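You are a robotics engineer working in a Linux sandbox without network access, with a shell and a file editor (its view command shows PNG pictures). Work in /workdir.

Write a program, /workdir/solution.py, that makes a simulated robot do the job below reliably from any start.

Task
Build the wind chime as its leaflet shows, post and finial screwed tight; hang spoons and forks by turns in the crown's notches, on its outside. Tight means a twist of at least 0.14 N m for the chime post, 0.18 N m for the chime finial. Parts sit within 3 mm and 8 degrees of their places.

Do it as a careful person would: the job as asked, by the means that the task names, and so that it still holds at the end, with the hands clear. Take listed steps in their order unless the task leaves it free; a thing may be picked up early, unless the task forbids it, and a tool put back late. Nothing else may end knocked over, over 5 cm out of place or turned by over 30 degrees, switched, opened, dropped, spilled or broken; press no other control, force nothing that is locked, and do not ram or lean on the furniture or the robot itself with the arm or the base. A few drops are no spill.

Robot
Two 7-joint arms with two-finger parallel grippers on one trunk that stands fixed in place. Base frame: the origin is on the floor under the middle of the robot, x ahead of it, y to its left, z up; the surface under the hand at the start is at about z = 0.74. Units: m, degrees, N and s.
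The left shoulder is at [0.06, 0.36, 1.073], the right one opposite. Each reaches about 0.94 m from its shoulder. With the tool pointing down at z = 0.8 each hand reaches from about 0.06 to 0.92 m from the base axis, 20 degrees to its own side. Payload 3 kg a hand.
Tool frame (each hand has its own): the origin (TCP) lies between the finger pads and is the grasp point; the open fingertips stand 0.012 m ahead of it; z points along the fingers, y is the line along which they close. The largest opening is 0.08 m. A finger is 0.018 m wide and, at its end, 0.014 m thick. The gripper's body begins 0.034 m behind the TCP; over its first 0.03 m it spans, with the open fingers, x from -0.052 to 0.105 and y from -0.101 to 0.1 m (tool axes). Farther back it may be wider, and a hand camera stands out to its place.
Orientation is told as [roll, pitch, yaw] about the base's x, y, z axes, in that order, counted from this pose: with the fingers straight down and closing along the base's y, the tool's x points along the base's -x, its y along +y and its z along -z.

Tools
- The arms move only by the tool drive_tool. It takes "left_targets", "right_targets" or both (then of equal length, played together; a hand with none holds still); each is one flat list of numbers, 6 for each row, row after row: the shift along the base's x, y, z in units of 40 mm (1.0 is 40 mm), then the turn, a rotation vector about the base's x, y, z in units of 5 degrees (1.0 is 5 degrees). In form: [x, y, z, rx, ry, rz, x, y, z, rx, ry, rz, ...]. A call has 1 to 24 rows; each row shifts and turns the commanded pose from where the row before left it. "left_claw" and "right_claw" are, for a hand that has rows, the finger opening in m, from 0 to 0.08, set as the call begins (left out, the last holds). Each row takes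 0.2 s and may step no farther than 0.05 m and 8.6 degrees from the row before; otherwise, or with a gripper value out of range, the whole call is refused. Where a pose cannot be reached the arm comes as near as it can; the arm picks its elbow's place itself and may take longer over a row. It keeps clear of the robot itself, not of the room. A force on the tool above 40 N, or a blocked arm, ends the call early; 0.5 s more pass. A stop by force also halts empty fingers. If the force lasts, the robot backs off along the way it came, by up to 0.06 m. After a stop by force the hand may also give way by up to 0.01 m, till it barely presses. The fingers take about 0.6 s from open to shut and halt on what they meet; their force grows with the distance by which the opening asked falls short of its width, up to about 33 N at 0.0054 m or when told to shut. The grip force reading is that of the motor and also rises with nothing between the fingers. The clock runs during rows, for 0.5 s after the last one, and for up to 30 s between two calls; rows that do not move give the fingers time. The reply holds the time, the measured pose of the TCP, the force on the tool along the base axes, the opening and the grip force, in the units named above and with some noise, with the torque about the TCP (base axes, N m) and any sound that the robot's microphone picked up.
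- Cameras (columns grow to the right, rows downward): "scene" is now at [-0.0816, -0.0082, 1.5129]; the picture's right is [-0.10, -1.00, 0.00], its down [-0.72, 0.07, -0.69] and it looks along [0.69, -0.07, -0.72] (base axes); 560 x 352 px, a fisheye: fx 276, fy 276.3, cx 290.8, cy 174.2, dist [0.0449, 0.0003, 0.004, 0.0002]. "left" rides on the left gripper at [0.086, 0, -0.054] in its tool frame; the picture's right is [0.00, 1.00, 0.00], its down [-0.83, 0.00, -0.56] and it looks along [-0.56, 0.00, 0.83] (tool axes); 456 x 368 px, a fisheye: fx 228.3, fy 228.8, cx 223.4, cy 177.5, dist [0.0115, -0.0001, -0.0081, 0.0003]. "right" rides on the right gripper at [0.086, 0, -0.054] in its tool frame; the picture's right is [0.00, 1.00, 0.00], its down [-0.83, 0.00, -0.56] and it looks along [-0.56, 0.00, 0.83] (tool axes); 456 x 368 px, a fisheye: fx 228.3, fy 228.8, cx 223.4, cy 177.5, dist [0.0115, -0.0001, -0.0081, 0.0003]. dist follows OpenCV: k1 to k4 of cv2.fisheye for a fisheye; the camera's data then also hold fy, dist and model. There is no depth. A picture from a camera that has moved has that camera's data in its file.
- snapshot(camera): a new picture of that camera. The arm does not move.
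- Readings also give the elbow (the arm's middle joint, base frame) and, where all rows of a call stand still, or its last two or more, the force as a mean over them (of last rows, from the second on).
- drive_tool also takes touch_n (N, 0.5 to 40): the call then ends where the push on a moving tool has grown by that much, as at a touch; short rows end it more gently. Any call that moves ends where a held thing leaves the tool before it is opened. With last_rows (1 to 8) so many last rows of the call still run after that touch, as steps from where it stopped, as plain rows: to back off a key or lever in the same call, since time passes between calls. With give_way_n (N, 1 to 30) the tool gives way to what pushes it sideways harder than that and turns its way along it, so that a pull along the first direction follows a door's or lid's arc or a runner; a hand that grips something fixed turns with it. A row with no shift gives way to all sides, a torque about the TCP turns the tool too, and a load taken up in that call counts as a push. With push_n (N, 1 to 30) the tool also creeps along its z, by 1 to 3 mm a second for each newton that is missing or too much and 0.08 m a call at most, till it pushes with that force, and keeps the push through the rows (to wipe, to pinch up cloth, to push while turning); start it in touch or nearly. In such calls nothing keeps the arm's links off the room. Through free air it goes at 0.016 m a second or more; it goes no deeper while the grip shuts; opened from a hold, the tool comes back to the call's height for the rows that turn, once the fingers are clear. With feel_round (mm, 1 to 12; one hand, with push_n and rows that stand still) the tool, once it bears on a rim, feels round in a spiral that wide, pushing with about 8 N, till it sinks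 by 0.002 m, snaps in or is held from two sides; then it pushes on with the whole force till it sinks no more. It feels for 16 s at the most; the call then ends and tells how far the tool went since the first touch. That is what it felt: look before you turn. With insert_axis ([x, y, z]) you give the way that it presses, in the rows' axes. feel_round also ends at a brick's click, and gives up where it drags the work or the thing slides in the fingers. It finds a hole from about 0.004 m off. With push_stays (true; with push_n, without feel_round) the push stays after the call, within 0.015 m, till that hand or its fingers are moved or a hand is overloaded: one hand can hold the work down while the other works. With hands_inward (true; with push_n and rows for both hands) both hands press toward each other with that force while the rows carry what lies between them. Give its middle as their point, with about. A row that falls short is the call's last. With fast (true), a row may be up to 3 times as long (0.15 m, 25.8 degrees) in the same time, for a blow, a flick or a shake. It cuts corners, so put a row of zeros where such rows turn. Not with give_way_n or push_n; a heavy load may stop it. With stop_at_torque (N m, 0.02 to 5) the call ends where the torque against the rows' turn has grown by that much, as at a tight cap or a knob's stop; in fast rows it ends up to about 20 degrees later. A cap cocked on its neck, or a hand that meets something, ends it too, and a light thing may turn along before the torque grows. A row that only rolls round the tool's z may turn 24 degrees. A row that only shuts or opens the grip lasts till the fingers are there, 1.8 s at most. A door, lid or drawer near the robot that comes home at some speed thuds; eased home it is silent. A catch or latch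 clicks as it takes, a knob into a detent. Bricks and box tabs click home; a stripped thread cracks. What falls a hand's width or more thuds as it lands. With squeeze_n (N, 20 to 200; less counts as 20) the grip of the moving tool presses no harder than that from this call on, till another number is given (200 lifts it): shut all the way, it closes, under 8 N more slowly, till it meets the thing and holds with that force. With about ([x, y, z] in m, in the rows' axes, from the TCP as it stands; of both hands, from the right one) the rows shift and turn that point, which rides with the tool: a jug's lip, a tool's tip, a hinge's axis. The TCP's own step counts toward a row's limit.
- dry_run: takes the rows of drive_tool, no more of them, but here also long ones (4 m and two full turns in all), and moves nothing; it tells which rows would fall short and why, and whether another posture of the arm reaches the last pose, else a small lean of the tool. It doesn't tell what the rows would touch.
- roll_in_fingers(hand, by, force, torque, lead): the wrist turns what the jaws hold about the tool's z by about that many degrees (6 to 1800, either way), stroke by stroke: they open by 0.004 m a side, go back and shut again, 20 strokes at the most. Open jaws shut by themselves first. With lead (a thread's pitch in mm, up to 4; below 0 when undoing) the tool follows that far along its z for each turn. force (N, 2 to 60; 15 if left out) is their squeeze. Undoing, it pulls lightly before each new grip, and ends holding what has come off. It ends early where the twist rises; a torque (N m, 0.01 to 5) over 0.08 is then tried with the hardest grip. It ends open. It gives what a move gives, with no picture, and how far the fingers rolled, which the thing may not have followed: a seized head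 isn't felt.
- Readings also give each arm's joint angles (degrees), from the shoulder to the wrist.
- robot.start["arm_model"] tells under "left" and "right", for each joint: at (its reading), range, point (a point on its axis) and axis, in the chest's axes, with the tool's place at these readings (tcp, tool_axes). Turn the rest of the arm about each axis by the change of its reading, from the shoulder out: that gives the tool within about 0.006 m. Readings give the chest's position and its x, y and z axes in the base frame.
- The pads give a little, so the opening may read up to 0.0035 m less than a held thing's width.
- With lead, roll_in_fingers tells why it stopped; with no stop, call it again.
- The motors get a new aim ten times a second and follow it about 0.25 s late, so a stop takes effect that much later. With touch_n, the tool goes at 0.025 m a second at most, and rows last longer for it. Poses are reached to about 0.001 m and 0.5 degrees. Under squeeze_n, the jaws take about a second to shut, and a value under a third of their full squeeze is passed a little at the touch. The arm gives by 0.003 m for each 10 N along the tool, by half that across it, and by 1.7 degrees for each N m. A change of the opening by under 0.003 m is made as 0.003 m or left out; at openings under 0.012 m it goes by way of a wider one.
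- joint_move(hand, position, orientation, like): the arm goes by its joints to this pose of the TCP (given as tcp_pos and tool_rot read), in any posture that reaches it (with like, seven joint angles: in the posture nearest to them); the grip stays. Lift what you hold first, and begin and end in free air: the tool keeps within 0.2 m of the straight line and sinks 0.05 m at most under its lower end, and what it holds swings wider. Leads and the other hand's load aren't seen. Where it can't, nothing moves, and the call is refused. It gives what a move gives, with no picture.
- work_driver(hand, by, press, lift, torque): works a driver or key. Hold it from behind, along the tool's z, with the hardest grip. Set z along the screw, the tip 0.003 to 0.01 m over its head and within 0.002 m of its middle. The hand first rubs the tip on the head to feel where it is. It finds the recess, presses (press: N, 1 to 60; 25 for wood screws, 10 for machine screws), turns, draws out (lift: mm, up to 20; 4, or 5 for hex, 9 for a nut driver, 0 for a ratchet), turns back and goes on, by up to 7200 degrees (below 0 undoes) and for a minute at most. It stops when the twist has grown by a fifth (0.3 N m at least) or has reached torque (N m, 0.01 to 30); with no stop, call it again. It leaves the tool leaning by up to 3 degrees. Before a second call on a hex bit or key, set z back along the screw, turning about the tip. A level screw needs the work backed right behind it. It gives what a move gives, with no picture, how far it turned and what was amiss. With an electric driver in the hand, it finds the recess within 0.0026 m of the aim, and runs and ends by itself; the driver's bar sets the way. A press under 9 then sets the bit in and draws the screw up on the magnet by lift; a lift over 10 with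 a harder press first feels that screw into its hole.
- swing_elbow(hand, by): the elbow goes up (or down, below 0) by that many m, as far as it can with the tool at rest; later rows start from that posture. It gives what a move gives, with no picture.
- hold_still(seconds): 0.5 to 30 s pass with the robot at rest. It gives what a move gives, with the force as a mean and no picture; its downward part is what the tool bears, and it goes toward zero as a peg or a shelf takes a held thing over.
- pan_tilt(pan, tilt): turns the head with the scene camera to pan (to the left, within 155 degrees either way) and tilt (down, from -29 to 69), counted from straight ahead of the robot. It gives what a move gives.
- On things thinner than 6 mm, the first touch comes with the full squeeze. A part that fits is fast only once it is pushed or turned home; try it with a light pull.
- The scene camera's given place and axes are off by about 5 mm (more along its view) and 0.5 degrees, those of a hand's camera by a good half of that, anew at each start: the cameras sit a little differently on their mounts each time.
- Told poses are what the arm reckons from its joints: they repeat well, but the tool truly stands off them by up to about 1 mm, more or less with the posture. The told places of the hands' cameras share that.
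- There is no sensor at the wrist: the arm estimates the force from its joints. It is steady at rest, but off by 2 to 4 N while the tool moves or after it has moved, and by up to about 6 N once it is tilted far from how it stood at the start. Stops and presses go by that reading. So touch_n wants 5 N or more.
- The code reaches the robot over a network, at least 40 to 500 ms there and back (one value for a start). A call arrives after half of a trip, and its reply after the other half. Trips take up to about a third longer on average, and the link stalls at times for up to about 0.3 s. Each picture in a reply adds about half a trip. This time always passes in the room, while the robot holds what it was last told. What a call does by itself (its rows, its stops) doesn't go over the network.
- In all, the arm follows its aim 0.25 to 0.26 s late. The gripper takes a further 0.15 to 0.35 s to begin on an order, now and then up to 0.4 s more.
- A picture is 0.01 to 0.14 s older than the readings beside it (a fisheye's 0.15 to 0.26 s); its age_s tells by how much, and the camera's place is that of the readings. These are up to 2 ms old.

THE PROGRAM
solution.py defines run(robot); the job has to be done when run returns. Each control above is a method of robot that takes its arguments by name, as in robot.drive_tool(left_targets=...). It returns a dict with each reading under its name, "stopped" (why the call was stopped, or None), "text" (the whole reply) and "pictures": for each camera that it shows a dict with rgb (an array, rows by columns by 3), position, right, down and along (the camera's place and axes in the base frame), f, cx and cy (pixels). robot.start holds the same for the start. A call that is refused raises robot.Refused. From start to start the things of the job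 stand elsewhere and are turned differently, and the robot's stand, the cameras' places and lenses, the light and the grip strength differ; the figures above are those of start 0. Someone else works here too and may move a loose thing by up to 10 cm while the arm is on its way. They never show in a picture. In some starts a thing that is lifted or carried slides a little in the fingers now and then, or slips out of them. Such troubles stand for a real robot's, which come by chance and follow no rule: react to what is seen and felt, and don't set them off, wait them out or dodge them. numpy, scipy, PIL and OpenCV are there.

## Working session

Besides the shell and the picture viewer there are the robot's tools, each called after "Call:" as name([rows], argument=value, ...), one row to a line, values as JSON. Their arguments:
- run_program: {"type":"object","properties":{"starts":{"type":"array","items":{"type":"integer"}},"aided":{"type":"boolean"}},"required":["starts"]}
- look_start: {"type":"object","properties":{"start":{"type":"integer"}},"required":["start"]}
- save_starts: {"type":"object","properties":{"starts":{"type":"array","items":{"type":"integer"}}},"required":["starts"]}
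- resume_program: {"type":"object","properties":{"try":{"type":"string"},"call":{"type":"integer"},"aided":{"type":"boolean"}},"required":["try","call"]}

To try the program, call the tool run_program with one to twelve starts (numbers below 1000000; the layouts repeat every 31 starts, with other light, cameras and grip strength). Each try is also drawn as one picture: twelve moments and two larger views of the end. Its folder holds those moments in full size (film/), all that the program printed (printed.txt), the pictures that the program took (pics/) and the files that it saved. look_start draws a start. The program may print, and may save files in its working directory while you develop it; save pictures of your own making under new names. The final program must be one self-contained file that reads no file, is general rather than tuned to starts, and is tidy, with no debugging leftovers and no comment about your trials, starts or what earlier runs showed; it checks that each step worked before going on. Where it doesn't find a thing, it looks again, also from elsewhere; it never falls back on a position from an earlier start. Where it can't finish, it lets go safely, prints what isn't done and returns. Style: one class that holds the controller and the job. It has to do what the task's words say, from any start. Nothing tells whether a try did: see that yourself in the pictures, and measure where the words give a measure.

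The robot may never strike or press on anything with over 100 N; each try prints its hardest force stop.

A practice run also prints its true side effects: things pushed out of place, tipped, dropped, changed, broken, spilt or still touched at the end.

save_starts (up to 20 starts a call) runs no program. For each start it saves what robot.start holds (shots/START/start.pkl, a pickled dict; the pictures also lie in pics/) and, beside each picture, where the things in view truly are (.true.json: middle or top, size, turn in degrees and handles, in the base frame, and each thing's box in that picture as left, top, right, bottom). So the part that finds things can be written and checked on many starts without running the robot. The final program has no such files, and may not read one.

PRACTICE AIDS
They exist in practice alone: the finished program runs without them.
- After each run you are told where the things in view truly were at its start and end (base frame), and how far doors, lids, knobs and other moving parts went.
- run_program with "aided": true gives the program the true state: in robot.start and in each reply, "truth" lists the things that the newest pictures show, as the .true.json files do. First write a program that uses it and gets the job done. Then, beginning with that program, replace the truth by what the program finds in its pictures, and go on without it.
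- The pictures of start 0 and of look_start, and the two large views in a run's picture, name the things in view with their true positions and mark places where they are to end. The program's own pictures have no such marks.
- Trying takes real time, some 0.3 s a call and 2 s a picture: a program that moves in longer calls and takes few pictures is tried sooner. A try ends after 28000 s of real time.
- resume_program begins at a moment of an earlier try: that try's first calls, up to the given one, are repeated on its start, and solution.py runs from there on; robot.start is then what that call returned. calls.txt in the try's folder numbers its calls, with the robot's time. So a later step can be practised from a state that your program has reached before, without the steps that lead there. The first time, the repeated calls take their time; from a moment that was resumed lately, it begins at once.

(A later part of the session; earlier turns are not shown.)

```bash
cd /workdir; cat src/d_room.py dev/debug.py dev/build.sh dev/mock.py
```

```text
# ---------------------------------------------------------------- things and the room round them

def new_thing(kind, place, yaw=0.0):
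    return dict(kind=kind, shape=SHAPES[kind], place=np.array(place, float), axes=turn(UP, yaw), support=0.0)


def refit(views, thing, shift, rise, tilt=0.0, spin=0.0, reaches=(4, 3, 2, 2, 1.5, 1.5)):
    """A copy of the thing fitted to the views, given how far off it may be (mm and degrees)."""
    thing = dict(thing, slack=np.array([shift * MM, shift * MM, rise * MM, tilt, tilt, spin]))
    fit(views, [thing], reaches)
    return thing


def point_of(thing, height):
    return thing["place"] + height * thing["axes"][:, 2]


def grasp_point(thing):
    return point_of(thing, GRIPS[thing["kind"]][0] * MM)


def opening_for(thing):
    return GRIPS[thing["kind"]][1] * MM + 0.016


def stands(thing):
    return thing["axes"][2, 2] > 0.9


def surface(thing):
    """Points all over a thing."""
    shape = thing["shape"]
    if "surface" not in shape:
        points = [along_wires(shape["wires"], 0.008)[0]] if "wires" in shape else []
        profile = shape.get("profile", [])
        for a, b in zip(profile[1:], profile[2:]):
            for r, z in np.linspace(a, b, int(np.linalg.norm(b - a) / 0.006) + 1, endpoint=False):
                angle = np.linspace(0, 2 * np.pi, int(r / MM) + 4, endpoint=False)
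                points.append(np.stack([r * np.cos(angle), r * np.sin(angle), np.full_like(angle, z)], 1))
        shape["surface"] = np.vstack(points)
    return thing["place"] + shape["surface"] @ thing["axes"].T


def hand_boxes(width):
    """The spans along the tool's axes of boxes round one half of a hand and its wrist."""
    w = width / 2 / MM
    return MM * np.array([
        [(-9, 9), (w, w + 14), (5, 12)], [(-9, 9), (w, w + 24), (-5, 5)], [(-11, 11), (w, w + 36), (-34, -5)],
        [(-24, 24), (0, 101), (-50, -34)], [(-32, 32), (0, 101), (-110, -50)],
        [(-52, -24), (0, 18), (-85, -41)], [(24, 96), (0, 20), (-85, -47)], [(96, 115), (0, 20), (-90, -60)],
        [(-55, 55), (0, 55), (-200, -110)], [(-90, 90), (0, 90), (-330, -200)]])


def gap(boxes, tcp, tool, points):
    """The distance from a hand's boxes to the nearest point."""
    local = (points - tcp) @ tool
    local[:, 1] = np.abs(local[:, 1])
    local = local[((local > boxes[..., 0].min(0) - 0.03) & (local < boxes[..., 1].max(0) + 0.03)).all(1)]
    beyond = np.maximum(np.maximum(boxes[..., 0] - local[:, None], local[:, None] - boxes[..., 1]), 0)
    return float(np.sqrt((beyond ** 2).sum(-1).min(initial=0.03 ** 2)))


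def corners(boxes, tcp, tool):
    local = np.array([boxes[:, [0, 1, 2], [x, 1, z]] * (1, y, 1) for x in (0, 1) for y in (-1, 1) for z in (0, 1)])
    return tcp + local.reshape(-1, 3) @ tool.T


def inside(plate, points):
    """How far points lie within the outline of the board or the rack."""
    local = (points - plate["place"]) @ plate["axes"]
    return (plate["shape"]["half"] - np.abs(local[..., :2])).min(-1)


def looseness(kind):
    """How many degrees a loose thing's tilt and heading may be off from what was last seen."""
    return {"disc": (4, 0), "dome": (2, 0), "crown": (1, 6), "board": (0, 3), "rack": (0, 3),
            "post": (0.5, 0), "spoon": (2, 2), "fork": (2, 2)}.get(kind, (0, 0))


def guesses(kind, place, yaw):
    """The ways a thing may rest at a place."""
    if kind == "crown":
        return [new_thing(kind, place, a) for a in (0, 15, 30)]
    if kind == "rack":
        return [new_thing(kind, place, wrap(yaw, 180))]
    return [new_thing(kind, place, yaw)]


# ======== development wrapper
import pickle as _pk, time as _tm, traceback as _tb
np.set_printoptions(precision=4, suppress=True, linewidth=200)
_LOG = dict(views=[], n=0, depth=0, stage='')
def _fmt(a):
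    if isinstance(a, np.ndarray): return str(a.round(4).tolist())
    if isinstance(a, (tuple, list)): return '(' + ','.join(_fmt(x) for x in a[:6]) + ')'
    if isinstance(a, (float, np.floating)): return '%.4g' % a
    if callable(a) or isinstance(a, dict): return '.'
    return str(a)
class _Robot:
    def __init__(s, r): s._r = r; s.start = r.start; s.Refused = r.Refused
    def __getattr__(s, n):
        def f(**k):
            r = getattr(s._r, n)(**k); _LOG['n'] += 1
            h = k.get('hand') or ('left' if 'left_targets' in k else 'right' if 'right_targets' in k else None)
            if 'truth' in r and n == 'snapshot': _LOG['truth'] = r['truth']
            if n != 'snapshot':
                extra = [l for l in r['text'].split('\n') if not l.startswith(('t:', 'left_', 'right_', 'chest', 'head', 'left joints', 'right joints'))]
                if h: print('      .%d %s %s t%.0f' % (_LOG['n'], n[:5], h[0], r['t']), r[h + '_tcp_pos'], r[h + '_tool_rot'], 'F', r[h + '_wrist_force'], 'Tz', r[h + '_ft_torque'][2], 'w', r[h + '_width'], r[h + '_grip_force'], 'q7', r[h + '_joint angles'][6])
                for l in extra: print('    >>', _LOG['n'], l[:260])
            return r
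        return f
def _wrap(name):
    old = getattr(WindChime, name)
    def f(self, *a, **k):
        print(' ' * _LOG['depth'] + '#%d' % _LOG['n'], name, *[_fmt(x) for x in a if not (isinstance(x, list) and x and isinstance(x[0], dict))])
        _LOG['depth'] += 1; was = _LOG['stage']; _LOG['stage'] = was + '/' + name + ''.join(' ' + x for x in a if isinstance(x, str))
        if _LOG['depth'] == 1: _pk.dump({k: ({n: {a: b for a, b in t.items() if a != 'views'} for n, t in v.items()} if k in ('things', 'held') else v) for k, v in self.__dict__.items() if k not in ('robot', 'reading', 'views')}, open('state_%d.pkl' % _LOG['n'], 'wb'))
        try: return old(self, *a, **k)
        finally: _LOG['depth'] -= 1; _LOG['stage'] = was
    setattr(WindChime, name, f)
_QUIET = 'run aside_grip free_ground follow part_grip ceiling first_notch route pose outward attitude width drive shift move settle fingers rest reaches floor obstacles boxes room best_grip note let_go hung_at build_in spot_margins all_round travel hover look in_hand note_held holds upright identify overview attempt steps'.split()
for _n in [n for n in vars(WindChime) if not n.startswith('_') and n not in _QUIET]: _wrap(_n)
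_look = WindChime.look
def _look2(self, hand):
    v = _look(self, hand)
    strip = lambda t: {k: x for k, x in t.items() if k in ('kind', 'place', 'axes', 'name')}
    _LOG['views'].append(dict(n=_LOG['n'], stage=_LOG['stage'], hand=hand, pic=_LOG['pic'], tcp=v['tcp'], tool=v['tool'], width=v['width'], mount=list(self.mount[hand]), cloth=v['cloth'],
        things={n: strip(t) for n, t in self.things.items()}, held={h: strip(t) for h, t in self.held.items()}, truth=_LOG.pop('truth', None)))
    print('      view', len(_LOG['views']) - 1)
    return v
WindChime.look = _look2
_mv = make_view
def make_view(picture, *a):
    _LOG['pic'] = picture
    return _mv(picture, *a)
def run(robot):
    import contextlib, io
    c = WindChime(_Robot(robot)); t0 = _tm.process_time(); o = io.StringIO(); end = ''
    with contextlib.redirect_stdout(o):
        try: _script(c)
        except Exception: end = _tb.format_exc(); print(end)
    open('log.txt', 'w').write(o.getvalue())
    print(*[l for l in o.getvalue().split('\n') if l.startswith(('Not done', 'Trouble'))], end[-160:], 'END cpu %.0f' % (_tm.process_time() - t0), sep='\n')
    _pk.dump(_LOG['views'], open('views.pkl', 'wb'))
def _script(c): c.run()
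#!/bin/bash
cd /workdir
if [ "$1" = final ]; then cat src/*.py | grep -v '# DEV$' > solution.py
else cat src/*.py dev/debug.py $2 > solution.py; fi
python -c "import ast;ast.parse(open('/workdir/solution.py').read())" && wc -l solution.py
"""kinematic mock: perfect vision, checks planning and syntax. usage: mock.py [-v] starts..."""
from v import *
import io,contextlib,traceback,time
FIN={}
try: FIN=pickle.load(open('/workdir/dev/finials.pkl','rb'))
except Exception: pass
def world(s):
    tr=T.truth(s); g=lambda n:[t for t in tr if n in t['name']]; W={}
    base=lambda t:[*t['centre'][:2],t['foot_top_z'][0]]
    cr=np.array(base(g('crown')[0])); by=g('crown')[0]['yaw']+90; R=turn(UP,by)
    W['board']=new_thing('board',at_height(cr+R@[-0.075,0.04,0],TABLE),by)
    W['crown']=new_thing('crown',cr,by); W['tube']=new_thing('tube',cr+R@[-0.025,0.125,0]); W['post']=new_thing('post',cr+R@[0.045,0.125,0])
    W['foot']=new_thing('foot',base(g('foot')[0]))
    for n,d in(('disc',[-0.16,0.105,0]),('dome',[-0.13,-0.025,0])): W[n]=new_thing(n,base(g(n)[0]) if g(n) else cr+d)
    B=[[*b[:2],round(b[2],3)] for b in map(base,g('bead'))]+[cr+[-0.085,0.125,0],cr+[-0.135,0.05,0]]
    W['bead 1'],W['bead 2']=new_thing('bead',B[0]),new_thing('bead',B[1])
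    W['finial']=dict(new_thing('finial',[0,0,0]),**FIN[s%31]) if s%31 in FIN else rested(dict(new_thing('finial',[0,0,0]),axes=turn(heading(45*s),(90,119,119)[s%3])),cr+[-0.24,-0.05,0],TABLE)
    f=g('fork'); y=wrap(f[0]['yaw']+90,180); c=np.mean([t['centre'] for t in f],0)
    W['rack']=new_thing('rack',at_height(c+turn(UP,y)@[-0.044,0.0135,0],TABLE),y)
    return W,(0.57 if cr[0]>0.82 else 0.52)
class Mock:
    class Refused(Exception): pass
    def __init__(m,s):
        m.start=T.start(s); m.W,m.edge=world(s); m.t=0; m.calls=0; m.bad=[]
        m.p={h:np.array(m.start[h+'_tcp_pos']) for h in SIDE}; m.R={h:T.rpy(*m.start[h+'_tool_rot']) for h in SIDE}; m.yaw={h:0. for h in SIDE}; m.w={h:0.08 for h in SIDE}
    def reply(m):
        m.calls+=1; r=dict(stopped=None,text='',t=m.t)
        for h in SIDE:
            q=SIDE[h]*(m.yaw[h]-bearing(m.p[h]-[0.06,0.36*SIDE[h],0]))
            if not -225<q<135: m.bad.append(('wrist',h,int(q)))
            r.update({h+'_tcp_pos':m.p[h].round(4).tolist(),h+'_tool_rot':T.to_rpy(m.R[h]).round(1).tolist(),h+'_width':m.w[h],h+'_joint angles':[0]*6+[q],h+'_wrist_force':[0,0,0],h+'_ft_torque':[0,0,0.2*(m.w[h]<0.027)],h+'_grip_force':30})
        return r
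    def drive_tool(m,**k):
        for h in SIDE:
            if h+'_targets' not in k: continue
            rows=np.reshape(k[h+'_targets'],(-1,6)); assert len(rows)<=24
            for r in rows:
                assert np.linalg.norm(r[:3])*.04<=.05 and np.linalg.norm(r[3:])*5<=8.6,r
                m.p[h]=m.p[h]+r[:3]*.04; m.R[h]=turn(r[3:],5)@m.R[h]; m.yaw[h]+=wrap(bearing(m.R[h][:,1])-90-m.yaw[h]); m.t+=.2
            if not m.c.reaches(h,m.p[h]-0.012*unit(m.p[h]-m.c.shoulder[h]),m.R[h]): m.bad.append(('reach',h,m.p[h].round(2).tolist()))
            m.t+=0.8; w=k.get(h+'_claw')
            if w is not None:
                assert 0<=w<=0.08
                if w<m.w[h] and w<0.005:
                    c=[(np.linalg.norm(point_of(t,z*MM)-m.p[h]),ww*MM) for t in m.c.things.values() if t['kind'] in GRIPS for z,ww in [GRIPS[t['kind']]]+[(31,24.5)]*(t['kind']=='post')]
                    w=min(c)[1] if min(c)[0]<0.02 else 0
                m.w[h]=w
        return m.reply()
    def snapshot(m,camera): m.t+=.5; return dict(pictures={camera:dict(m.start['pictures'][camera],rgb=np.zeros((8,8,3),np.uint8))})
    def hold_still(m,seconds): m.t+=seconds; return m.reply()
    def roll_in_fingers(m,hand,by,**k): m.t+=abs(by)/18; m.w[hand]=0.034; return dict(m.reply(),text='stopped: the twist rose')
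import v as _v
G=_v.__dict__
def trial(s,script=None):
    m=Mock(s); c=WindChime(m); m.c=c
    G['fit']=lambda views,things,reaches=0,mount=None:[t.update(support=0.7) for t in things]
    G['colour_plan']=lambda views,col,g:(((g[...,0]>m.edge)&(g[...,1]<0.55))*1.,np.ones(g.shape[:2]))
    G['finial_pose']=lambda views,thing,floor,anew:dict(thing,support=0.7); G['overlap']=lambda *a:0.8; G['colour_window']=lambda *a:0
    def identify(views,name,*a,**k):
        if name not in c.things: c.note(name,m.W[name])
        return True
    c.identify=identify
    try: (script or WindChime.run)(c)
    except Exception: print('FAIL',traceback.format_exc()[-700:])
    return m
if __name__=='__main__':
    A=sys.argv[1:]; verbose='-v' in A; keys=[a[2:] for a in A if a.startswith('-k')]
    for s in [int(a) for a in A if a[0]!='-'] or range(31):
        o=io.StringIO(); t0=time.time()
        with contextlib.redirect_stdout(o): m=trial(s)
        o=o.getvalue()
        print(s,'t%.0f n%d cpu%.0f'%(m.t,m.calls,time.time()-t0),*[l for l in o.split('\n') if any(l.strip().startswith(k) for k in keys+['Not done'])],m.bad[:3] or '',o if verbose else o[o.find('FAIL'):] if 'FAIL' in o else '')
```

```bash
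cd /workdir; cat src/b_see.py; cat dev/kin.py dev/r.py dev/v.py
```

```text
# ---------------------------------------------------------------- pictures

def make_view(picture, tcp, tool, width, mount, cloth=None):
    view = {key: picture[key] for key in ("f", "fy", "cx", "cy", "dist")}
    view["rgb"] = cv2.GaussianBlur(picture["rgb"].astype(np.float32), (0, 0), 0.6)
    view.update(tcp=tcp, tool=tool, width=width, colours={})
    view["cloth"] = cloth_colour(view).astype(np.float32) if cloth is None else cloth
    return mount_view(view, mount)


def mount_view(view, mount):
    view["eye"] = view["tcp"] + view["tool"] @ mount[0]
    view["axes"] = mount[1] @ view["tool"].T
    return view


def project(view, points):
    x, y, z = np.moveaxis((points - view["eye"]) @ view["axes"].T, -1, 0)
    r = np.hypot(x, y) + 1e-12
    t = np.arctan2(r, z)
    k, s = view["dist"], np.minimum(t, 1.3) ** 2
    scale = t * (1 + s * (k[0] + s * (k[1] + s * (k[2] + s * k[3])))) / r
    return np.stack([view["cx"] + view["f"] * x * scale, view["cy"] + view["fy"] * y * scale], -1)


def sample(image, pixels):
    """Interpolates a picture at an array of pixels with two leading axes."""
    pixels = pixels.astype(np.float32)
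    return cv2.remap(image, pixels[..., 0], pixels[..., 1], cv2.INTER_LINEAR,
                     borderMode=cv2.BORDER_REPLICATE)


def in_sight(view, points):
    """Tells which points are in the picture and not behind the camera's own hand."""
    u, v = np.moveaxis(project(view, points), -1, 0)
    rows, columns = view["rgb"].shape[:2]
    seen = (u > 4) & (u < columns - 5) & (v > 4) & (v < rows - 5)
    seen &= np.hypot(u - view["cx"], v - view["cy"]) < view["f"]
    eye = (view["eye"] - view["tcp"]) @ view["tool"]
    ray = (points - view["eye"]) @ view["tool"]
    for x in (0.0105, 0.0, -0.0105):
        share = (x - eye[0]) / np.minimum(ray[..., 0], -1e-6)
        y = np.abs(eye[1] + share * ray[..., 1]) - view["width"] / 2
        z = eye[2] + share * ray[..., 2]
        rise = np.clip(-0.007 - z, 0, 1)
        finger = (z < 0.0135) & (y > -0.001 + 0.6 * rise) & (y < 0.016 + np.clip(0.005 - z, 0, 0.018))
        seen &= ~((share < 1) & (finger | (z < -0.027)))
    return seen


# ---------------------------------------------------------------- outlines

def lathe_outline(profile, eye, step):
    """Points and tangents of the creases and contours that `eye` sees of a turned body."""
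    r, z = profile.T
    along = unit(np.diff(profile, axis=0))
    normal = np.stack([along[:, 1], -along[:, 0]], 1)
    reach, side = np.hypot(eye[0], eye[1]) + 1e-9, np.arctan2(eye[1], eye[0])
    offset = normal[:, 1] * (eye[2] - z[:-1]) - normal[:, 0] * r[:-1]
    points, tangents = [], []
    for i in range(1, len(r) - 1):
        angle = np.linspace(-np.pi, np.pi, max(10, int(2 * np.pi * r[i] / step)), endpoint=False)
        front = normal[i - 1:i + 1, :1] * reach * np.cos(angle) + offset[i - 1:i + 1, None] > 0
        sharp = along[i - 1] @ along[i] < 0.75
        angle = side + angle[front.any(0) if sharp else front[0] != front[1]]
        cos, sin = np.cos(angle), np.sin(angle)
        points.append(np.stack([r[i] * cos, r[i] * sin, np.full_like(cos, z[i])], 1))
        tangents.append(np.stack([-sin, cos, 0 * cos], 1))
    for i in np.flatnonzero(np.abs(offset) < normal[:, 0] * reach * np.sign(normal[:, 0])):
        count = int(np.linalg.norm(profile[i + 1] - profile[i]) / step + 0.5)
        rz = profile[i] + np.outer((np.arange(count) + 0.5) / max(count, 1), profile[i + 1] - profile[i])
        for sign in (-1, 1) if along[i, 1] > 0 else ():
            angle = side + sign * np.arccos(-offset[i] / (normal[i, 0] * reach))
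            spread = np.array([[np.cos(angle), np.sin(angle), 0], [0, 0, 1]])
            points.append(rz @ spread)
            tangents.append(np.tile(along[i] @ spread, (count, 1)))
    points, tangents = np.vstack(points), np.vstack(tangents)
    clear = ~behind_lathe(profile, points, eye)
    return points[clear], tangents[clear]


def behind_lathe(profile, points, eye):
    top = np.argmax(profile[:, 1])
    r, z = profile[1:top + 1].T
    z = np.maximum.accumulate(z) + np.arange(top) * 1e-7
    steps = np.geomspace(0.001, 0.15, 28)[:, None, None]
    path = points + steps * unit(eye - points)
    radius = np.interp(path[..., 2], z, r, left=0, right=0)
    return (np.hypot(path[..., 0], path[..., 1]) < radius - 0.0004).any(0)


def along_wires(wires, step):
    """Evenly spaced points and their tangents on straight edges."""
    span = wires[:, 1] - wires[:, 0]
    count = np.maximum(np.linalg.norm(span, axis=1) // step, 1).astype(int)
    index = np.repeat(np.arange(len(wires)), count)
    share = (np.arange(len(index)) - (np.cumsum(count) - count)[index] + 0.5) / count[index]
    return wires[index, 0] + share[:, None] * span[index], unit(span)[index]


def outline(view, thing):
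    """The edges of a thing that a view should show: points, pixels and unit normals."""
    shape, place, axes = thing["shape"], thing["place"], thing["axes"]
    eye = (view["eye"] - place) @ axes
    step = max(2.5 * np.linalg.norm(eye) / view["f"], 0.0008)
    wires = shape.get("wires", np.zeros((0, 4, 3)))
    front = (wires[:, 2:] * (eye - wires[:, :1])).sum(-1) > 0
    points, tangents = along_wires(wires[front[:, 0] != front[:, 1]], step)
    if "profile" in shape:
        clear = ~behind_lathe(shape["profile"], points, eye)
        more = lathe_outline(shape["profile"], eye, step)
        points, tangents = np.vstack([points[clear], more[0]]), np.vstack([tangents[clear], more[1]])
    points, tangents = place + points @ axes.T, tangents @ axes.T
    seen = in_sight(view, points)
    for other in thing.get("behind", ()):
        local = [(p - other["place"]) @ other["axes"] for p in (points, view["eye"])]
        seen &= ~behind_lathe(other["shape"]["profile"], *local)
    points, tangents = points[seen], tangents[seen]
    pixels = project(view, points)
    return points, pixels, unit(project(view, points + 1e-4 * tangents) - pixels) @ [[0, 1], [-1, 0]]


def edge_strength(view, pixels, normals, offsets):
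    """Colour contrast across each edge point, at the given offsets along its normal."""
    across = pixels[:, None] + offsets[:, None] * normals[:, None]
    half, aside = 0.6 * normals[:, None], normals[:, None] @ [[0, 0.8], [-0.8, 0]]
    a, b = (sample(view["rgb"], across + s * half + aside) + sample(view["rgb"], across + s * half - aside)
            for s in (-1, 1))
    return np.linalg.norm(a - b, axis=-1) / np.sqrt(np.linalg.norm(a + b, axis=-1) + 60)


def edge_pull(view, thing, reach):
    """For each edge point: its place, pixels per metre across it, offset to the edge, weight."""
    points, pixels, normals = outline(view, thing)
    if len(points) < 3:
        return np.zeros((0, 3)), np.zeros((0, 3)), np.zeros(0), np.zeros(0)
    offsets = np.arange(-np.ceil(reach * 2) - 2, np.ceil(reach * 2) + 3) / 2
    strength = edge_strength(view, pixels, normals, offsets)
    left, middle, right = strength[:, :-2], strength[:, 1:-1], strength[:, 2:]
    peak = (middle >= left) & (middle > right)
    where = offsets[1:-1] + 0.25 * (right - left) / np.maximum(2 * middle - left - right, 1e-6)
    merit = peak * middle / (middle + 0.8) * np.clip(1 - (where / (reach + 0.5)) ** 2, 0, 1) ** 2
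    best = np.arange(len(points)), merit.argmax(1)
    gain = np.stack([((project(view, points + 1e-4 * e) - pixels) * normals).sum(1) for e in np.eye(3)], 1)
    return points, gain * 1e4, np.where(merit[best] > 0, where[best], 0), merit[best]


def fit(views, things, reaches=(4, 3, 2, 2, 1.5, 1.5), mount=None):
    """Moves the things, and the camera's mount if given, till their outlines lie on the edges.

    A thing's "slack" tells how far it may shift (m) and turn (degrees) along the base axes.
    """
    size = 6 * len(things) + 6
    slack = np.concatenate([t["slack"] for t in things] + [[0.004] * 3 + [0.5] * 3 if mount else [0] * 6])
    slack = slack * np.tile(np.repeat([1, np.pi / 180], 3), len(things) + 1)
    moved = np.zeros(size)
    for reach in reaches:
        matrix, target = np.eye(size), -moved
        for k, thing in enumerate(things):
            merits = []
            for view in views:
                points, gain, offset, merit = edge_pull(view, thing, reach)
                rows = np.zeros((len(points), size))
                rows[:, 6 * k:6 * k + 6] = np.c_[gain, np.cross(points - thing["place"], gain)]
                rows[:, -6:] = -np.c_[gain @ view["tool"], np.cross(points - view["eye"], gain) @ view["tool"]]
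                rows *= slack
                weight = merit * 150 / (len(points) + 50)
                matrix += rows.T @ (rows * weight[:, None])
                target = target + rows.T @ (weight * offset)
                merits.append(merit)
            merits = np.concatenate(merits)
            thing["support"] = float(merits.sum() / max(len(merits), 15))
        change = np.linalg.solve(matrix, target)
        moved += change
        change = (change * slack).reshape(-1, 2, 3)
        for thing, (shift, spin) in zip(things, change):
            thing["place"] = thing["place"] + shift
            thing["axes"] = cv2.Rodrigues(spin)[0] @ thing["axes"]
        if mount:
            mount[:] = mount[0] + change[-1, 0], mount[1] @ cv2.Rodrigues(change[-1, 1])[0].T
            for view in views:
                mount_view(view, mount)


# ---------------------------------------------------------------- searching

def colour_map(view, colour):
    """How much each pixel looks like one of the job's materials, from 0 to 1."""
    if colour not in view["colours"]:
        red, green, blue = np.moveaxis(np.log(view["rgb"] + 4) - view["cloth"], -1, 0)
        u, v = red - green, blue - green
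        margins = {
            "cloth": [0.11 - np.abs(u), 0.13 - np.abs(v), green + 0.9],
            "wood": [u - 0.14, 0.46 - u, -0.11 - v, v + 0.45, green],
            "teal": [-0.2 - u],
            "copper": [u + 0.33 * v - 0.33],
            "brass": [-0.2 - v - 0.8 * u, -0.25 - v],
            "silver": [u + v - 0.08, 0.36 - u, u + 0.1, green + 0.3],
            "iron": [u + v - 0.08, 0.36 - u, u, 0.05 - green],
        }[colour]
        view["colours"][colour] = np.clip(0.5 + np.min(margins, axis=0) / 0.08, 0, 1).astype(np.float32)
    return view["colours"][colour]


def cloth_colour(view):
    """The logarithm of the green table top's colour, to judge the other colours by."""
    logs = np.log(view["rgb"] + 4).reshape(-1, 3)
    u, v = logs[:, 0] - logs[:, 1], logs[:, 2] - logs[:, 1]
    green = (np.abs(u + 0.02) < 0.18) & (np.abs(v + 0.2) < 0.2) & (u + v < -0.11) & (logs[:, 1] > 3.6)
    return np.median(logs[green], axis=0) if green.sum() > 500 else np.log([95, 95, 78])


def ground_grid(low, high, step):
    x, y = (np.arange(a, b + step / 2, step) for a, b in zip(low, high))
    return np.stack(np.meshgrid(x, y, [0.0], indexing="ij"), -1)[:, :, 0]


def colour_plan(views, colour, points):
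    """Sums over the views how much a grid of points has the colour, and how often it is seen."""
    seen = [in_sight(view, points).astype(np.float32) for view in views]
    shown = [sample(colour_map(view, colour), project(view, points)) for view in views]
    return np.sum(np.multiply(seen, shown), axis=0), np.sum(seen, axis=0)


def peaks(score, size, count):
    found = np.argwhere((score == ndimage.maximum_filter(score, size)) & (score > 0.12))
    return sorted(map(tuple, found), key=lambda index: -score[index])[:count]


def round_candidates(views, shape, low, high, count):
    """Places between two corners where the colours lie as a round part's would."""
    step, border = 0.003, 0.1
    grid = ground_grid(np.subtract(low, border), np.add(high, border), step)
    radius = np.hypot(*np.mgrid[-32:33, -32:33]) * step / MM
    score = 0
    for z, *rings in shape["rings"]:
        total, seen = colour_plan(views, shape["colour"], grid + (TABLE + 0.004 + z * MM) * UP)
        for inner, outer, weight in rings:
            kernel = ((radius >= inner) & (radius <= outer)).astype(np.float32)
            kernel /= kernel.sum()
            score = score + weight * cv2.filter2D(total, -1, kernel) / (cv2.filter2D(seen, -1, kernel) + 0.3)
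    score = score * ((grid[..., :2] >= low) & (grid[..., :2] <= high)).all(-1) / len(shape["rings"])
    return [(grid[index] + (TABLE + 0.004) * UP, 0.0, score[index]) for index in peaks(score, 9, count)]


def plate_candidates(views, shape, low, high, count):
    """Places and headings at which a wooden plate of the shape's size lies on the cloth."""
    step, border = 0.005, 0.22
    grid = ground_grid(np.subtract(low, border), np.add(high, border), step) + (TABLE + 0.008) * UP
    wood, seen = colour_plan(views, "wood", grid)
    cloth = colour_plan(views, "cloth", grid)[0]
    plan = (wood - cloth) / (seen + 0.3)
    offsets = np.moveaxis(np.mgrid[-44:45, -44:45], 0, -1) * step
    yaws, scores = np.arange(-90, 90, 4.0), []
    for yaw in yaws:
        beyond = (np.abs(offsets @ turn(UP, yaw)[:2, :2]) - shape["half"]).max(-1)
        kernel = (-np.sign(beyond) * (np.abs(beyond) < 0.02)).astype(np.float32)
        scores.append(cv2.filter2D(plan, -1, kernel / np.abs(kernel).sum()))
    score = np.max(scores, axis=0) * ((grid[..., :2] >= low) & (grid[..., :2] <= high)).all(-1)
    best = np.argmax(scores, axis=0)
    return [(at_height(grid[index], TABLE), yaws[best[index]], score[index]) for index in peaks(score, 11, count)]


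# ---------------------------------------------------------------- silhouettes

CELL, CELLS = 0.0007, 96


def colour_window(view, colour, middle):
    """A square facing the camera round a point: the eye, the axes, where it has the colour, where it is seen."""
    along = unit(middle - view["eye"])
    across = unit(np.cross(view["axes"][1], along))
    axes = np.array([across, np.cross(along, across), along])
    cells = middle + (np.stack(np.meshgrid(*[np.arange(CELLS)] * 2), -1) - CELLS / 2) * CELL @ axes[:2]
    mask = sample(colour_map(view, colour), project(view, cells)) > 0.5
    mask = ndimage.binary_opening(ndimage.binary_fill_holes(ndimage.binary_closing(mask, iterations=3)), iterations=2)
    return view["eye"], axes * [[1], [1], [CELL / np.linalg.norm(middle - view["eye"])]], mask, in_sight(view, cells)


def rings_of(thing):
    angle = np.linspace(0, 2 * np.pi, 16, endpoint=False)
    r, z = thing["shape"]["profile"][1:, :, None].transpose(1, 0, 2)
    r = r - CELL / 2
    return thing["place"] + np.stack([r * np.cos(angle), r * np.sin(angle), z + 0 * angle], -1) @ thing["axes"].T


def overlap(windows, thing):
    """The share of a turned body's silhouettes and the windows' coloured patches that they have in common."""
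    rings, common, total = rings_of(thing), 0, 200
    for eye, axes, mask, seen in windows:
        local = (rings - eye) @ axes.T
        cells = ((local[..., :2] / local[..., 2:] + CELLS / 2) * 16).astype(np.int32)
        shadow = np.zeros((CELLS, CELLS), np.uint8)
        for pair in zip(cells, cells[1:]):
            cv2.fillConvexPoly(shadow, cv2.convexHull(np.vstack(pair)), 1, shift=4)
        common += np.count_nonzero(shadow & mask & seen)
        total += np.count_nonzero((shadow | mask) & seen)
    return common / total


def rested(thing, middle, floor):
    """The finial with its knurl's middle over a point and its body on a floor."""
    thing = dict(thing, place=middle - KNURL * thing["axes"][:, 2])
    return dict(thing, place=thing["place"] + (floor - rings_of(thing)[:4, :, 2].min()) * UP)


def finial_pose(views, thing, floor, anew):
    """Fits the finial, whose glints mislead an outline, by its silhouette; `anew` tries all ways it may rest."""
    middle = thing["place"] + KNURL * thing["axes"][:, 2]
    windows = [colour_window(view, "brass", middle) for view in views]
    poses = [np.eye(3)] + [turn(heading(a), tilt) for a in range(0, 360, 30) for tilt in (90, 120)]
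    things = [rested(dict(thing, axes=axes), middle, floor) for axes in (poses if anew else [thing["axes"]])]
    for step, count in ((3, 5), (1.5, 2), (0.7, 1), (0.3, 1)):
        for thing in things:
            best, before = overlap(windows, thing), -1
            while best > before + 0.002:
                before = best
                for way in step * np.vstack([np.eye(5), -np.eye(5)]):
                    middle = thing["place"] + KNURL * thing["axes"][:, 2] + way[:3] * (MM, MM, 0)
                    trial = rested(dict(thing, axes=turn(way[2:], 4) @ thing["axes"]), middle, floor)
                    merit = overlap(windows, trial)
                    if merit > best and rings_of(trial)[..., 2].min() > TABLE - 0.0005:
                        best = merit
                        thing.update(trial)
            thing["support"] = best ** 2
        things = sorted(things, key=lambda other: -other["support"])[:count]
    return things[0]
def skew(a): return np.array([[0,-a[2],a[1]],[a[2],0,-a[0]],[-a[1],a[0],0]])
class Arm:
    def __init__(s,m,chest):
        s.at=np.array(m['at']); s.lo,s.hi=np.array(m['range']).T
        s.point=np.array(m['point'])+chest; s.axis=np.array(m['axis']); s.axis/=np.linalg.norm(s.axis,axis=1)[:,None]
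        s.tcp=np.array(m['tcp'])+chest; s.tool=Rot.from_matrix(np.array(m['tool_axes']).T).as_matrix()
        s.K=np.array([skew(a) for a in s.axis]); s.KK=s.K@s.K
    def fk(s,q):
        a=np.radians(q-s.at)[:,None,None]; Rs=np.eye(3)+np.sin(a)*s.K+(1-np.cos(a))*s.KK
        R=np.eye(3); t=np.zeros(3); P=np.empty((7,3)); A=np.empty((7,3))
        for i in range(7):
            P[i]=R@s.point[i]+t; A[i]=R@s.axis[i]; R=R@Rs[i]; t=P[i]-R@s.point[i]
        return R@s.tcp+t,R@s.tool,P,A
    def ik(s,p,R,q,margin=6):
        q=np.array(q,float)
        for _ in range(60):
            a,B,P,A=s.fk(q); e=np.r_[p-a,0.3*cv2.Rodrigues(R@B.T)[0][:,0]]
            if e@e<1e-7: return q
            J=np.vstack([np.cross(A,a-P).T,0.3*A.T])
            g=J.T@e; J[:,((q<=s.lo+margin)&(g<0))|((q>=s.hi-margin)&(g>0))]=0
            d=np.degrees(J.T@np.linalg.solve(J@J.T+2e-4*np.eye(6),e))
            q=np.clip(q+d*min(1,15/np.abs(d).max()),s.lo+margin,s.hi-margin)
        return None
def aim(az,tilt,flip=False):
    R=rpy(0,-tilt,az)
    return R@np.diag([-1.,-1,1]) if flip else R
from v import *
def views(run):
    L=pickle.load(open(glob.glob(f'/workdir/runs/{run}/views.pkl')[0],'rb'))
    for r in L:
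        for t in list(r['things'].values())+list(r['held'].values()): t['shape']=SHAPES[t['kind']]
    return L
def mk(r,mount=None):
    v=make_view(r['pic'],r['tcp'],r['tool'],r['width'],mount or r['mount'],r['cloth']); v['raw']=r['pic']['rgb']; return v
def tru(r,n): return [t for t in r['truth'] or [] if n in t['name']]
def raw(r,k=1): return cv2.resize(np.ascontiguousarray(r['pic']['rgb'][::-1,::-1,::-1]),None,fx=k,fy=k)
import sys,pickle,glob
sys.path.insert(0,'/workdir/dev')
import tools as T
_src=''.join(open(f).read() for f in sorted(glob.glob('/workdir/src/*.py'))); open('/workdir/tmp/all.py','w').write(_src); exec(compile(_src,'/workdir/tmp/all.py','exec'))
np.set_printoptions(precision=4,suppress=True,linewidth=200)
CAMERA_PLACE = np.array([0.0864, 0.0, -0.0545])
CAMERA_AXES = np.array([[0, 1, 0], [-0.8272, 0, -0.5619], [-0.5619, 0, 0.8272]])
def nominal(): return [CAMERA_PLACE.copy(),CAMERA_AXES.copy()]
def oldview(p,width=0.08,mount=None,read=None,h=None):
    if read: tcp=np.array(read[h+'_tcp_pos']); R=T.rpy(*read[h+'_tool_rot']); width=read[h+'_width']
    else:
        R=Rotation.from_matrix(np.array([p['right'],p['down'],p['along']]).T@CAMERA_AXES).as_matrix(); tcp=p['position']-R@CAMERA_PLACE
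    v=make_view(p,tcp,R,width,mount or nominal()); v['raw']=p['rgb']; return v
def overlay(v,things,size=420,pad=8,dots=True,box=None):
    O=[outline(v,t) for t in things]; P=np.vstack([o[1] for o in O])
    if len(P)==0: P=project(v,things[0]['place'])[None]
    c=(P.min(0)+P.max(0))/2; half=(P.max(0)-P.min(0)).max()/2+pad
    if box: c,half=project(v,np.array(box[0],float)),box[1]
    k=size/2/half; M=np.array([[-k,0,size/2+k*c[0]],[0,-k,size/2+k*c[1]]])
    raw=v['raw'] if 'raw' in v else v['rgb'].astype(np.uint8)
    im=cv2.warpAffine(np.ascontiguousarray(raw[...,::-1]),M,(size,size),flags=cv2.INTER_CUBIC)
    if dots:
        for p in P: cv2.circle(im,tuple(np.round((M@[p[0],p[1],1])*8).astype(int)),8,(255,255,0),-1,cv2.LINE_AA,3)
    return im
def save(ims,n=4,name='a'): cv2.imwrite(f'/workdir/tmp/{name}.png',T.tile(ims,n))
def plane(v,o,ex,ey,w,h,res,grid=0.005):
    u=(np.arange(int(w/res))-int(w/res)/2+.5)*res; y=(np.arange(int(h/res))-int(h/res)/2+.5)*res
    P=np.asarray(o,float)+u[None,:,None]*np.asarray(ex,float)+y[:,None,None]*np.asarray(ey,float)
    uv=project(v,P).astype(np.float32)
    im=cv2.remap(np.ascontiguousarray(v['raw'][...,::-1]),uv[...,0],uv[...,1],cv2.INTER_CUBIC)
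    H,W=im.shape[:2]
    for i in range(-40,41):
        for j in range(-40,41):
            x=int(round(W/2-.5+i*grid/res)); y=int(round(H/2-.5+j*grid/res))
            if 0<=x<W and 0<=y<H: cv2.circle(im,(x,y),2 if i==j==0 else 1,(255,255,0) if (i and j) else (255,0,255),-1)
    return im
```

```bash
cd /workdir; ls runs | tail -22; ls runs/019_start0 | head -30; head -5 runs/019_start0/calls.txt; grep -n '>>' runs/019_start0/log.txt | grep -v 'stops so far' | cut -c1-220 | awk '{$1="";print}' | cut -c1-200 | head -70
```

```text
014_start3
014_start4
014_start5
014_start6
014_start7
014_start8
014_start9
015_start11
015_start7
016_start0
016_start7
017_start0
017_start7
018_start0
018_start3
018_start5
018_start7
019_start0
019_start3
019_start4
019_start5
019_start7
calls.txt
film
film.png
log.txt
pics
printed.txt
solution.py
state_0.pkl
state_103.pkl
state_139.pkl
state_165.pkl
state_204.pkl
state_243.pkl
state_309.pkl
state_346.pkl
state_35.pkl
state_385.pkl
state_443.pkl
state_503.pkl
views.pkl
1 1.0 s drive_tool
2 1.9 s drive_tool
3 3.9 s drive_tool
4 4.8 s drive_tool
5 6.4 s drive_tool
 >> 138 fingers rolled: 1090.0
 >> 138 strokes: 7
 >> 199 stopped in row 2 (left hand): the force on the tool changed by as much as was asked; the commanded pose now lies on the row's line, as far along as the tool got
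 >> 271 stopped in row 4 (left hand): the force on the tool changed by as much as was asked; the commanded pose now lies on the row's line, as far along as the tool got
 >> 278 stopped in row 5 (left hand): the force on the tool changed by as much as was asked; the commanded pose now lies on the row's line, as far along as the tool got
 >> 285 stopped in row 6 (left hand): the force on the tool changed by as much as was asked; the commanded pose now lies on the row's line, as far along as the tool got
 >> 292 stopped in row 11 (left hand): the force on the tool changed by as much as was asked; the commanded pose now lies on the row's line, as far along as the tool got
 >> 296 stopped in row 11 (left hand): the force on the tool changed by as much as was asked; the commanded pose now lies on the row's line, as far along as the tool got
 >> 303 stopped in row 12 (left hand): the force on the tool changed by as much as was asked; the commanded pose now lies on the row's line, as far along as the tool got
 >> 370 stopped in row 6 (left hand): the force on the tool changed by as much as was asked; the commanded pose now lies on the row's line, as far along as the tool got
 >> 412 stopped in row 9 (left hand): the force on the tool changed by as much as was asked; the commanded pose now lies on the row's line, as far along as the tool got
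 >> 419 stopped in row 8 (left hand): the force on the tool changed by as much as was asked; the commanded pose now lies on the row's line, as far along as the tool got
 >> 426 stopped in row 9 (left hand): the force on the tool changed by as much as was asked; the commanded pose now lies on the row's line, as far along as the tool got
 >> 430 stopped in row 7 (left hand): the force on the tool changed by as much as was asked; the commanded pose now lies on the row's line, as far along as the tool got
 >> 475 stopped in row 8 (left hand): the force on the tool changed by as much as was asked; the commanded pose now lies on the row's line, as far along as the tool got
 >> 482 stopped in row 7 (left hand): the force on the tool changed by as much as was asked; the commanded pose now lies on the row's line, as far along as the tool got
 >> 488 stopped in row 11 (left hand): the force on the tool changed by as much as was asked; the commanded pose now lies on the row's line, as far along as the tool got
 >> 489 stopped in row 5 (left hand): the force on the tool changed by as much as was asked; the commanded pose now lies on the row's line, as far along as the tool got
 >> 499 fingers rolled: 1100.0
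 >> 499 strokes: 7
```

```bash
cd /workdir; grep -v '^      \.' runs/019_start0/log.txt | grep -v 'stops so far' | grep -v '^      view' | grep -v cand | grep -v '>>' | cut -c1-190 | sed -n '1,140p'
```

```text
#0 survey
 #2 park right
 #17 calibrate left (crown,foot,tube)
mount left [ 83.1   -1.07 -52.78] [0.63, 0.72, 0.64] [0.7998 0.0894 0.7474]
 #17 park left
 #33 calibrate right (foot,rack)
mount right [ 86.75  -2.9  -51.2 ] [0.71, 0.48] [ 0.7188 -0.1353  0.74  ]
 #33 park right
#35 place_foot
spot [ 0.604 -0.08   0.74 ] 0.034 0.611918957052321
 #35 clear_way [0.604, -0.08, 0.74]
  #35 make_room finial . [0.604, -0.08, 0.74]
   #35 study_finial
  finial [0.5447 0.073  0.7533] -13 93 0.74 0.7
  #42 lay_aside finial [0.604, -0.08, 0.74]
   #42 grasp left finial .
    #42 close_in left finial .
     #42 study_finial
  close finial [0.5447 0.0727 0.7524] [ 0.973 -0.23   0.001] 0.56
  close finial [0.5447 0.0724 0.7524] [ 0.973 -0.23   0.001] 0.58
  close finial [0.5447 0.0724 0.7528] [ 0.973 -0.23  -0.018] 0.61
   #56 put_down [0.604, -0.08, 0.74]
    #60 release left
  #62 park left
 #64 slide_foot [0.604, -0.08, 0.74]
  #64 grasp right foot .
   #64 close_in right foot .
  close foot [ 0.7168 -0.1361  0.74  ] [0. 0. 1.] 0.69
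  close foot [ 0.7168 -0.1362  0.74  ] [0. 0. 1.] 0.64
  close foot [ 0.7169 -0.1363  0.74  ] [0. 0. 1.] 0.57
  #76 release right
  #78 confirm_chime right 8
  chime [ 0.6042 -0.0797  0.7379] 0.71
  #79 park right
spot [ 0.604 -0.08   0.74 ] 0.034 0.611918957052321
 #81 study_foot right
  #90 calibrate right (foot)
mount right [ 82.5   -2.34 -54.97] [0.65] [ 0.6054 -0.0786  0.7399]
  #90 park right
 #92 study_foot left
  #101 calibrate left (foot)
mount left [ 81.87   0.27 -53.25] [0.68] [ 0.6049 -0.0782  0.7402]
  #101 park left
 #103 clear_way [0.6049, -0.0782, 0.7402]
#103 fit_post
 #103 thread post 0.034 0
  #103 take_part post 0.034
   #103 make_room post . [0.6049, -0.0782, 0.7402]
   #103 grasp left post .
    #103 close_in left post .
  close post [0.8439 0.2148 0.748 ] [ 0.003 -0.     1.   ] 0.67
  close post [0.8435 0.2149 0.7481] [0.004 0.    1.   ] 0.62
  close post [0.8435 0.2149 0.7481] [0.007 0.    1.   ] 0.62
   #115 check_held left
  held [ 32.3    0.   212.79] [ 33.03   0.43 212.8 ] [-0.149 -0.    -0.989] [-0.162 -0.002 -0.987] 0.63
  #116 sight_tip -38.8 0.034 0
  tip [ 0.6033 -0.0778  0.7397] 0.68
   #121 check_held left
  held [ 33.03   0.   212.8 ] [ 32.94  -0.02 212.94] [-0.162 -0.    -0.987] [-0.163  0.001 -0.987] 0.63
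  #123 peck [0.6033, -0.0776, 0.7737] (-38.8,9.363) -0.003 0.006 0.0007
  peck -0.003 0 0 [-0.3  0.5 -6.6] [-0.2, 2.1, -2.9] False
 #129 release left
 #131 screw_down 0.243 1440
#139 tighten_post
 #143 confirm_chime left
  chime [ 0.6048 -0.0781  0.7402] 0.61
twist (array([-0.8, -0.9,  0.9]), array([ 0.1 , -0.05,  0.  ])) (array([-1. ,  0.1,  0.9]), array([ 0.12, -0.05, -0.15]))
twist (array([-0.1,  2.6,  0.2]), array([ 0.39, -0.12,  0.02])) (array([ 0.3,  0.4, -0.7]), array([ 0.2 , -0.2 , -0.21]))
#165 stack_part disc
 #165 thread disc 0.255 0.06
  #165 take_part disc 0.255
   #165 make_room disc . [0.6033, -0.0778, 0.7402]
   #165 grasp left disc .
    #165 close_in left disc .
  close disc [0.6391 0.1956 0.7491] [-0.002 -0.     1.   ] 0.61
  close disc [0.6388 0.1956 0.7498] [ 0.008 -0.005  1.   ] 0.59
  close disc [0.6389 0.1955 0.7496] [ 0.007 -0.004  1.   ] 0.59
   #179 check_held left
  held [ 0.24  0.   18.22] [-0.15  0.2  18.48] [-0.008 -0.    -1.   ] [-0.008 -0.006 -1.   ] 0.58
  #180 sight_tip -38.86 0.255 0.06
  tip [ 0.6058 -0.0776  0.7398] 0.64
   #185 check_held left
  held [-0.15  0.   18.48] [-0.43  0.16 18.66] [-0.008 -0.    -1.   ] [-0.007 -0.002 -1.   ] 0.63
  #187 peck [0.6061, -0.0767, 0.9948] (-38.86,0.3988) -0.003 0.006 0.0007
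  peck -0.003 0 0 [-0.1  0.  -6.2] [-2.5, 0.6, -2.3] False
 #193 peck [0.606, -0.0766, 0.9948] (-38.86,0.3988) 0.007 0.017 0.0005
  peck 0.007 0 0 [  0.   -0.1 -17.1] [-2.7, 0.9, -1.8] False
 #196 lower_aslant disc 0.837 -113.9
  seat disc [-2.  -0.5  1.2] 0.7
#204 stack_part tube
 #204 thread tube 0.255 0.06
  #204 take_part tube 0.255
   #204 make_room tube . [0.6058, -0.0776, 0.7402]
   #204 grasp left tube .
    #204 close_in left tube .
  close tube [0.7739 0.2155 0.7482] [0. 0. 1.] 0.69
  close tube [0.774  0.2156 0.7493] [0. 0. 1.] 0.64
  close tube [0.7739 0.2155 0.7493] [0. 0. 1.] 0.67
   #218 check_held left
  held [-0.17  0.   68.19] [-0.3   0.16 68.25] [ 0.002 -0.    -1.   ] [-0.002  0.    -1.   ] 0.76
  #219 sight_tip -38.72 0.255 0.06
  tip [ 0.6043 -0.0797  0.7397] 0.61
   #224 check_held left
  held [-0.3  -0.   68.25] [-0.85  0.44 68.44] [-0.002  0.    -1.   ] [ 0.002 -0.004 -1.   ] 0.72
  #226 peck [0.6046, -0.0787, 0.9947] (-38.72,-0.1271) -0.003 0.006 0.0007
  peck -0.003 0 0 [ 0.1  0.4 -6.2] [-1.3, 1.0, 0.3] False
 #232 peck [0.6049, -0.0784, 0.9947] (-38.72,-0.1271) 0.007 0.017 0.0005
  peck 0.007 0 0 [  0.1  -0.  -17.1] [-1.4, 0.0, -0.8] False
 #235 lower_aslant tube 0.853 -113.7
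  seat tube [ 0.4  0.4 -0.8] 0.72
#243 stack_part bead 1
 #243 thread bead 1 0.255 0.06
  #243 take_part bead 1 0.255
   #243 make_room bead 1 . [0.6043, -0.0797, 0.7402]
   #243 grasp left bead 1 .
    #243 close_in left bead 1 .
  close bead 1 [0.6455 0.2814 0.74  ] [0. 0. 1.] 0.57
  close bead 1 [0.6458 0.2829 0.7419] [0. 0. 1.] 0.49
  close bead 1 [0.6458 0.2834 0.7422] [0. 0. 1.] 0.53
   #257 check_held left
  held [-0.1 -0.  13.6] [-0.21 -0.25 13.93] [ 0.003  0.    -1.   ] [-0.008  0.018 -1.   ] 0.6
  #258 sight_tip -38.93 0.255 0.06
  tip [ 0.6057 -0.0803  0.7385] 0.63
   #263 check_held left
  held [-0.1 -0.  13.6] [-0.64  0.07 14.14] [ 0.003  0.    -1.   ] [-0.004  0.002 -1.   ] 0.65
  #265 peck [0.606, -0.0793, 0.9935] (-38.93,-0.2) -0.003 0.006 0.0007
  peck -0.003 0 0 [-0.4  0.2  3. ] [-4.2, 1.6, 3.3] True
  peck -0.003 -1 0 [-0.7  0.   2.9] [-1.8, 0.0, 2.1] True
  peck -0.003 1 0 [ 1.4 -0.3  2.8] [-3.7, 1.7, 2.4] True
  peck -0.003 0 1 [-0.  -0.1 -5.3] [-2.8, 1.5, 1.5] True
 #292 peck [0.6059, -0.0794, 0.9935] (-38.93,-0.2) 0.007 0.017 0.0005
  peck 0.007 0 0 [ -0.5  -0.2 -13.4] [-6.6, 5.0, 2.3] True
  peck 0.007 -1 0 [ -0.9  -0.2 -14.2] [-2.4, 1.1, 0.4] True
 #304 release left
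  seat bead 1 [ 0.4  0.1 -1.6] 0.59
#309 stack_part crown
 #309 thread crown 0.255 0.06
  #309 take_part crown 0.255
   #309 make_room crown . [0.6057, -0.0803, 0.7402]
   #309 grasp left crown .
```

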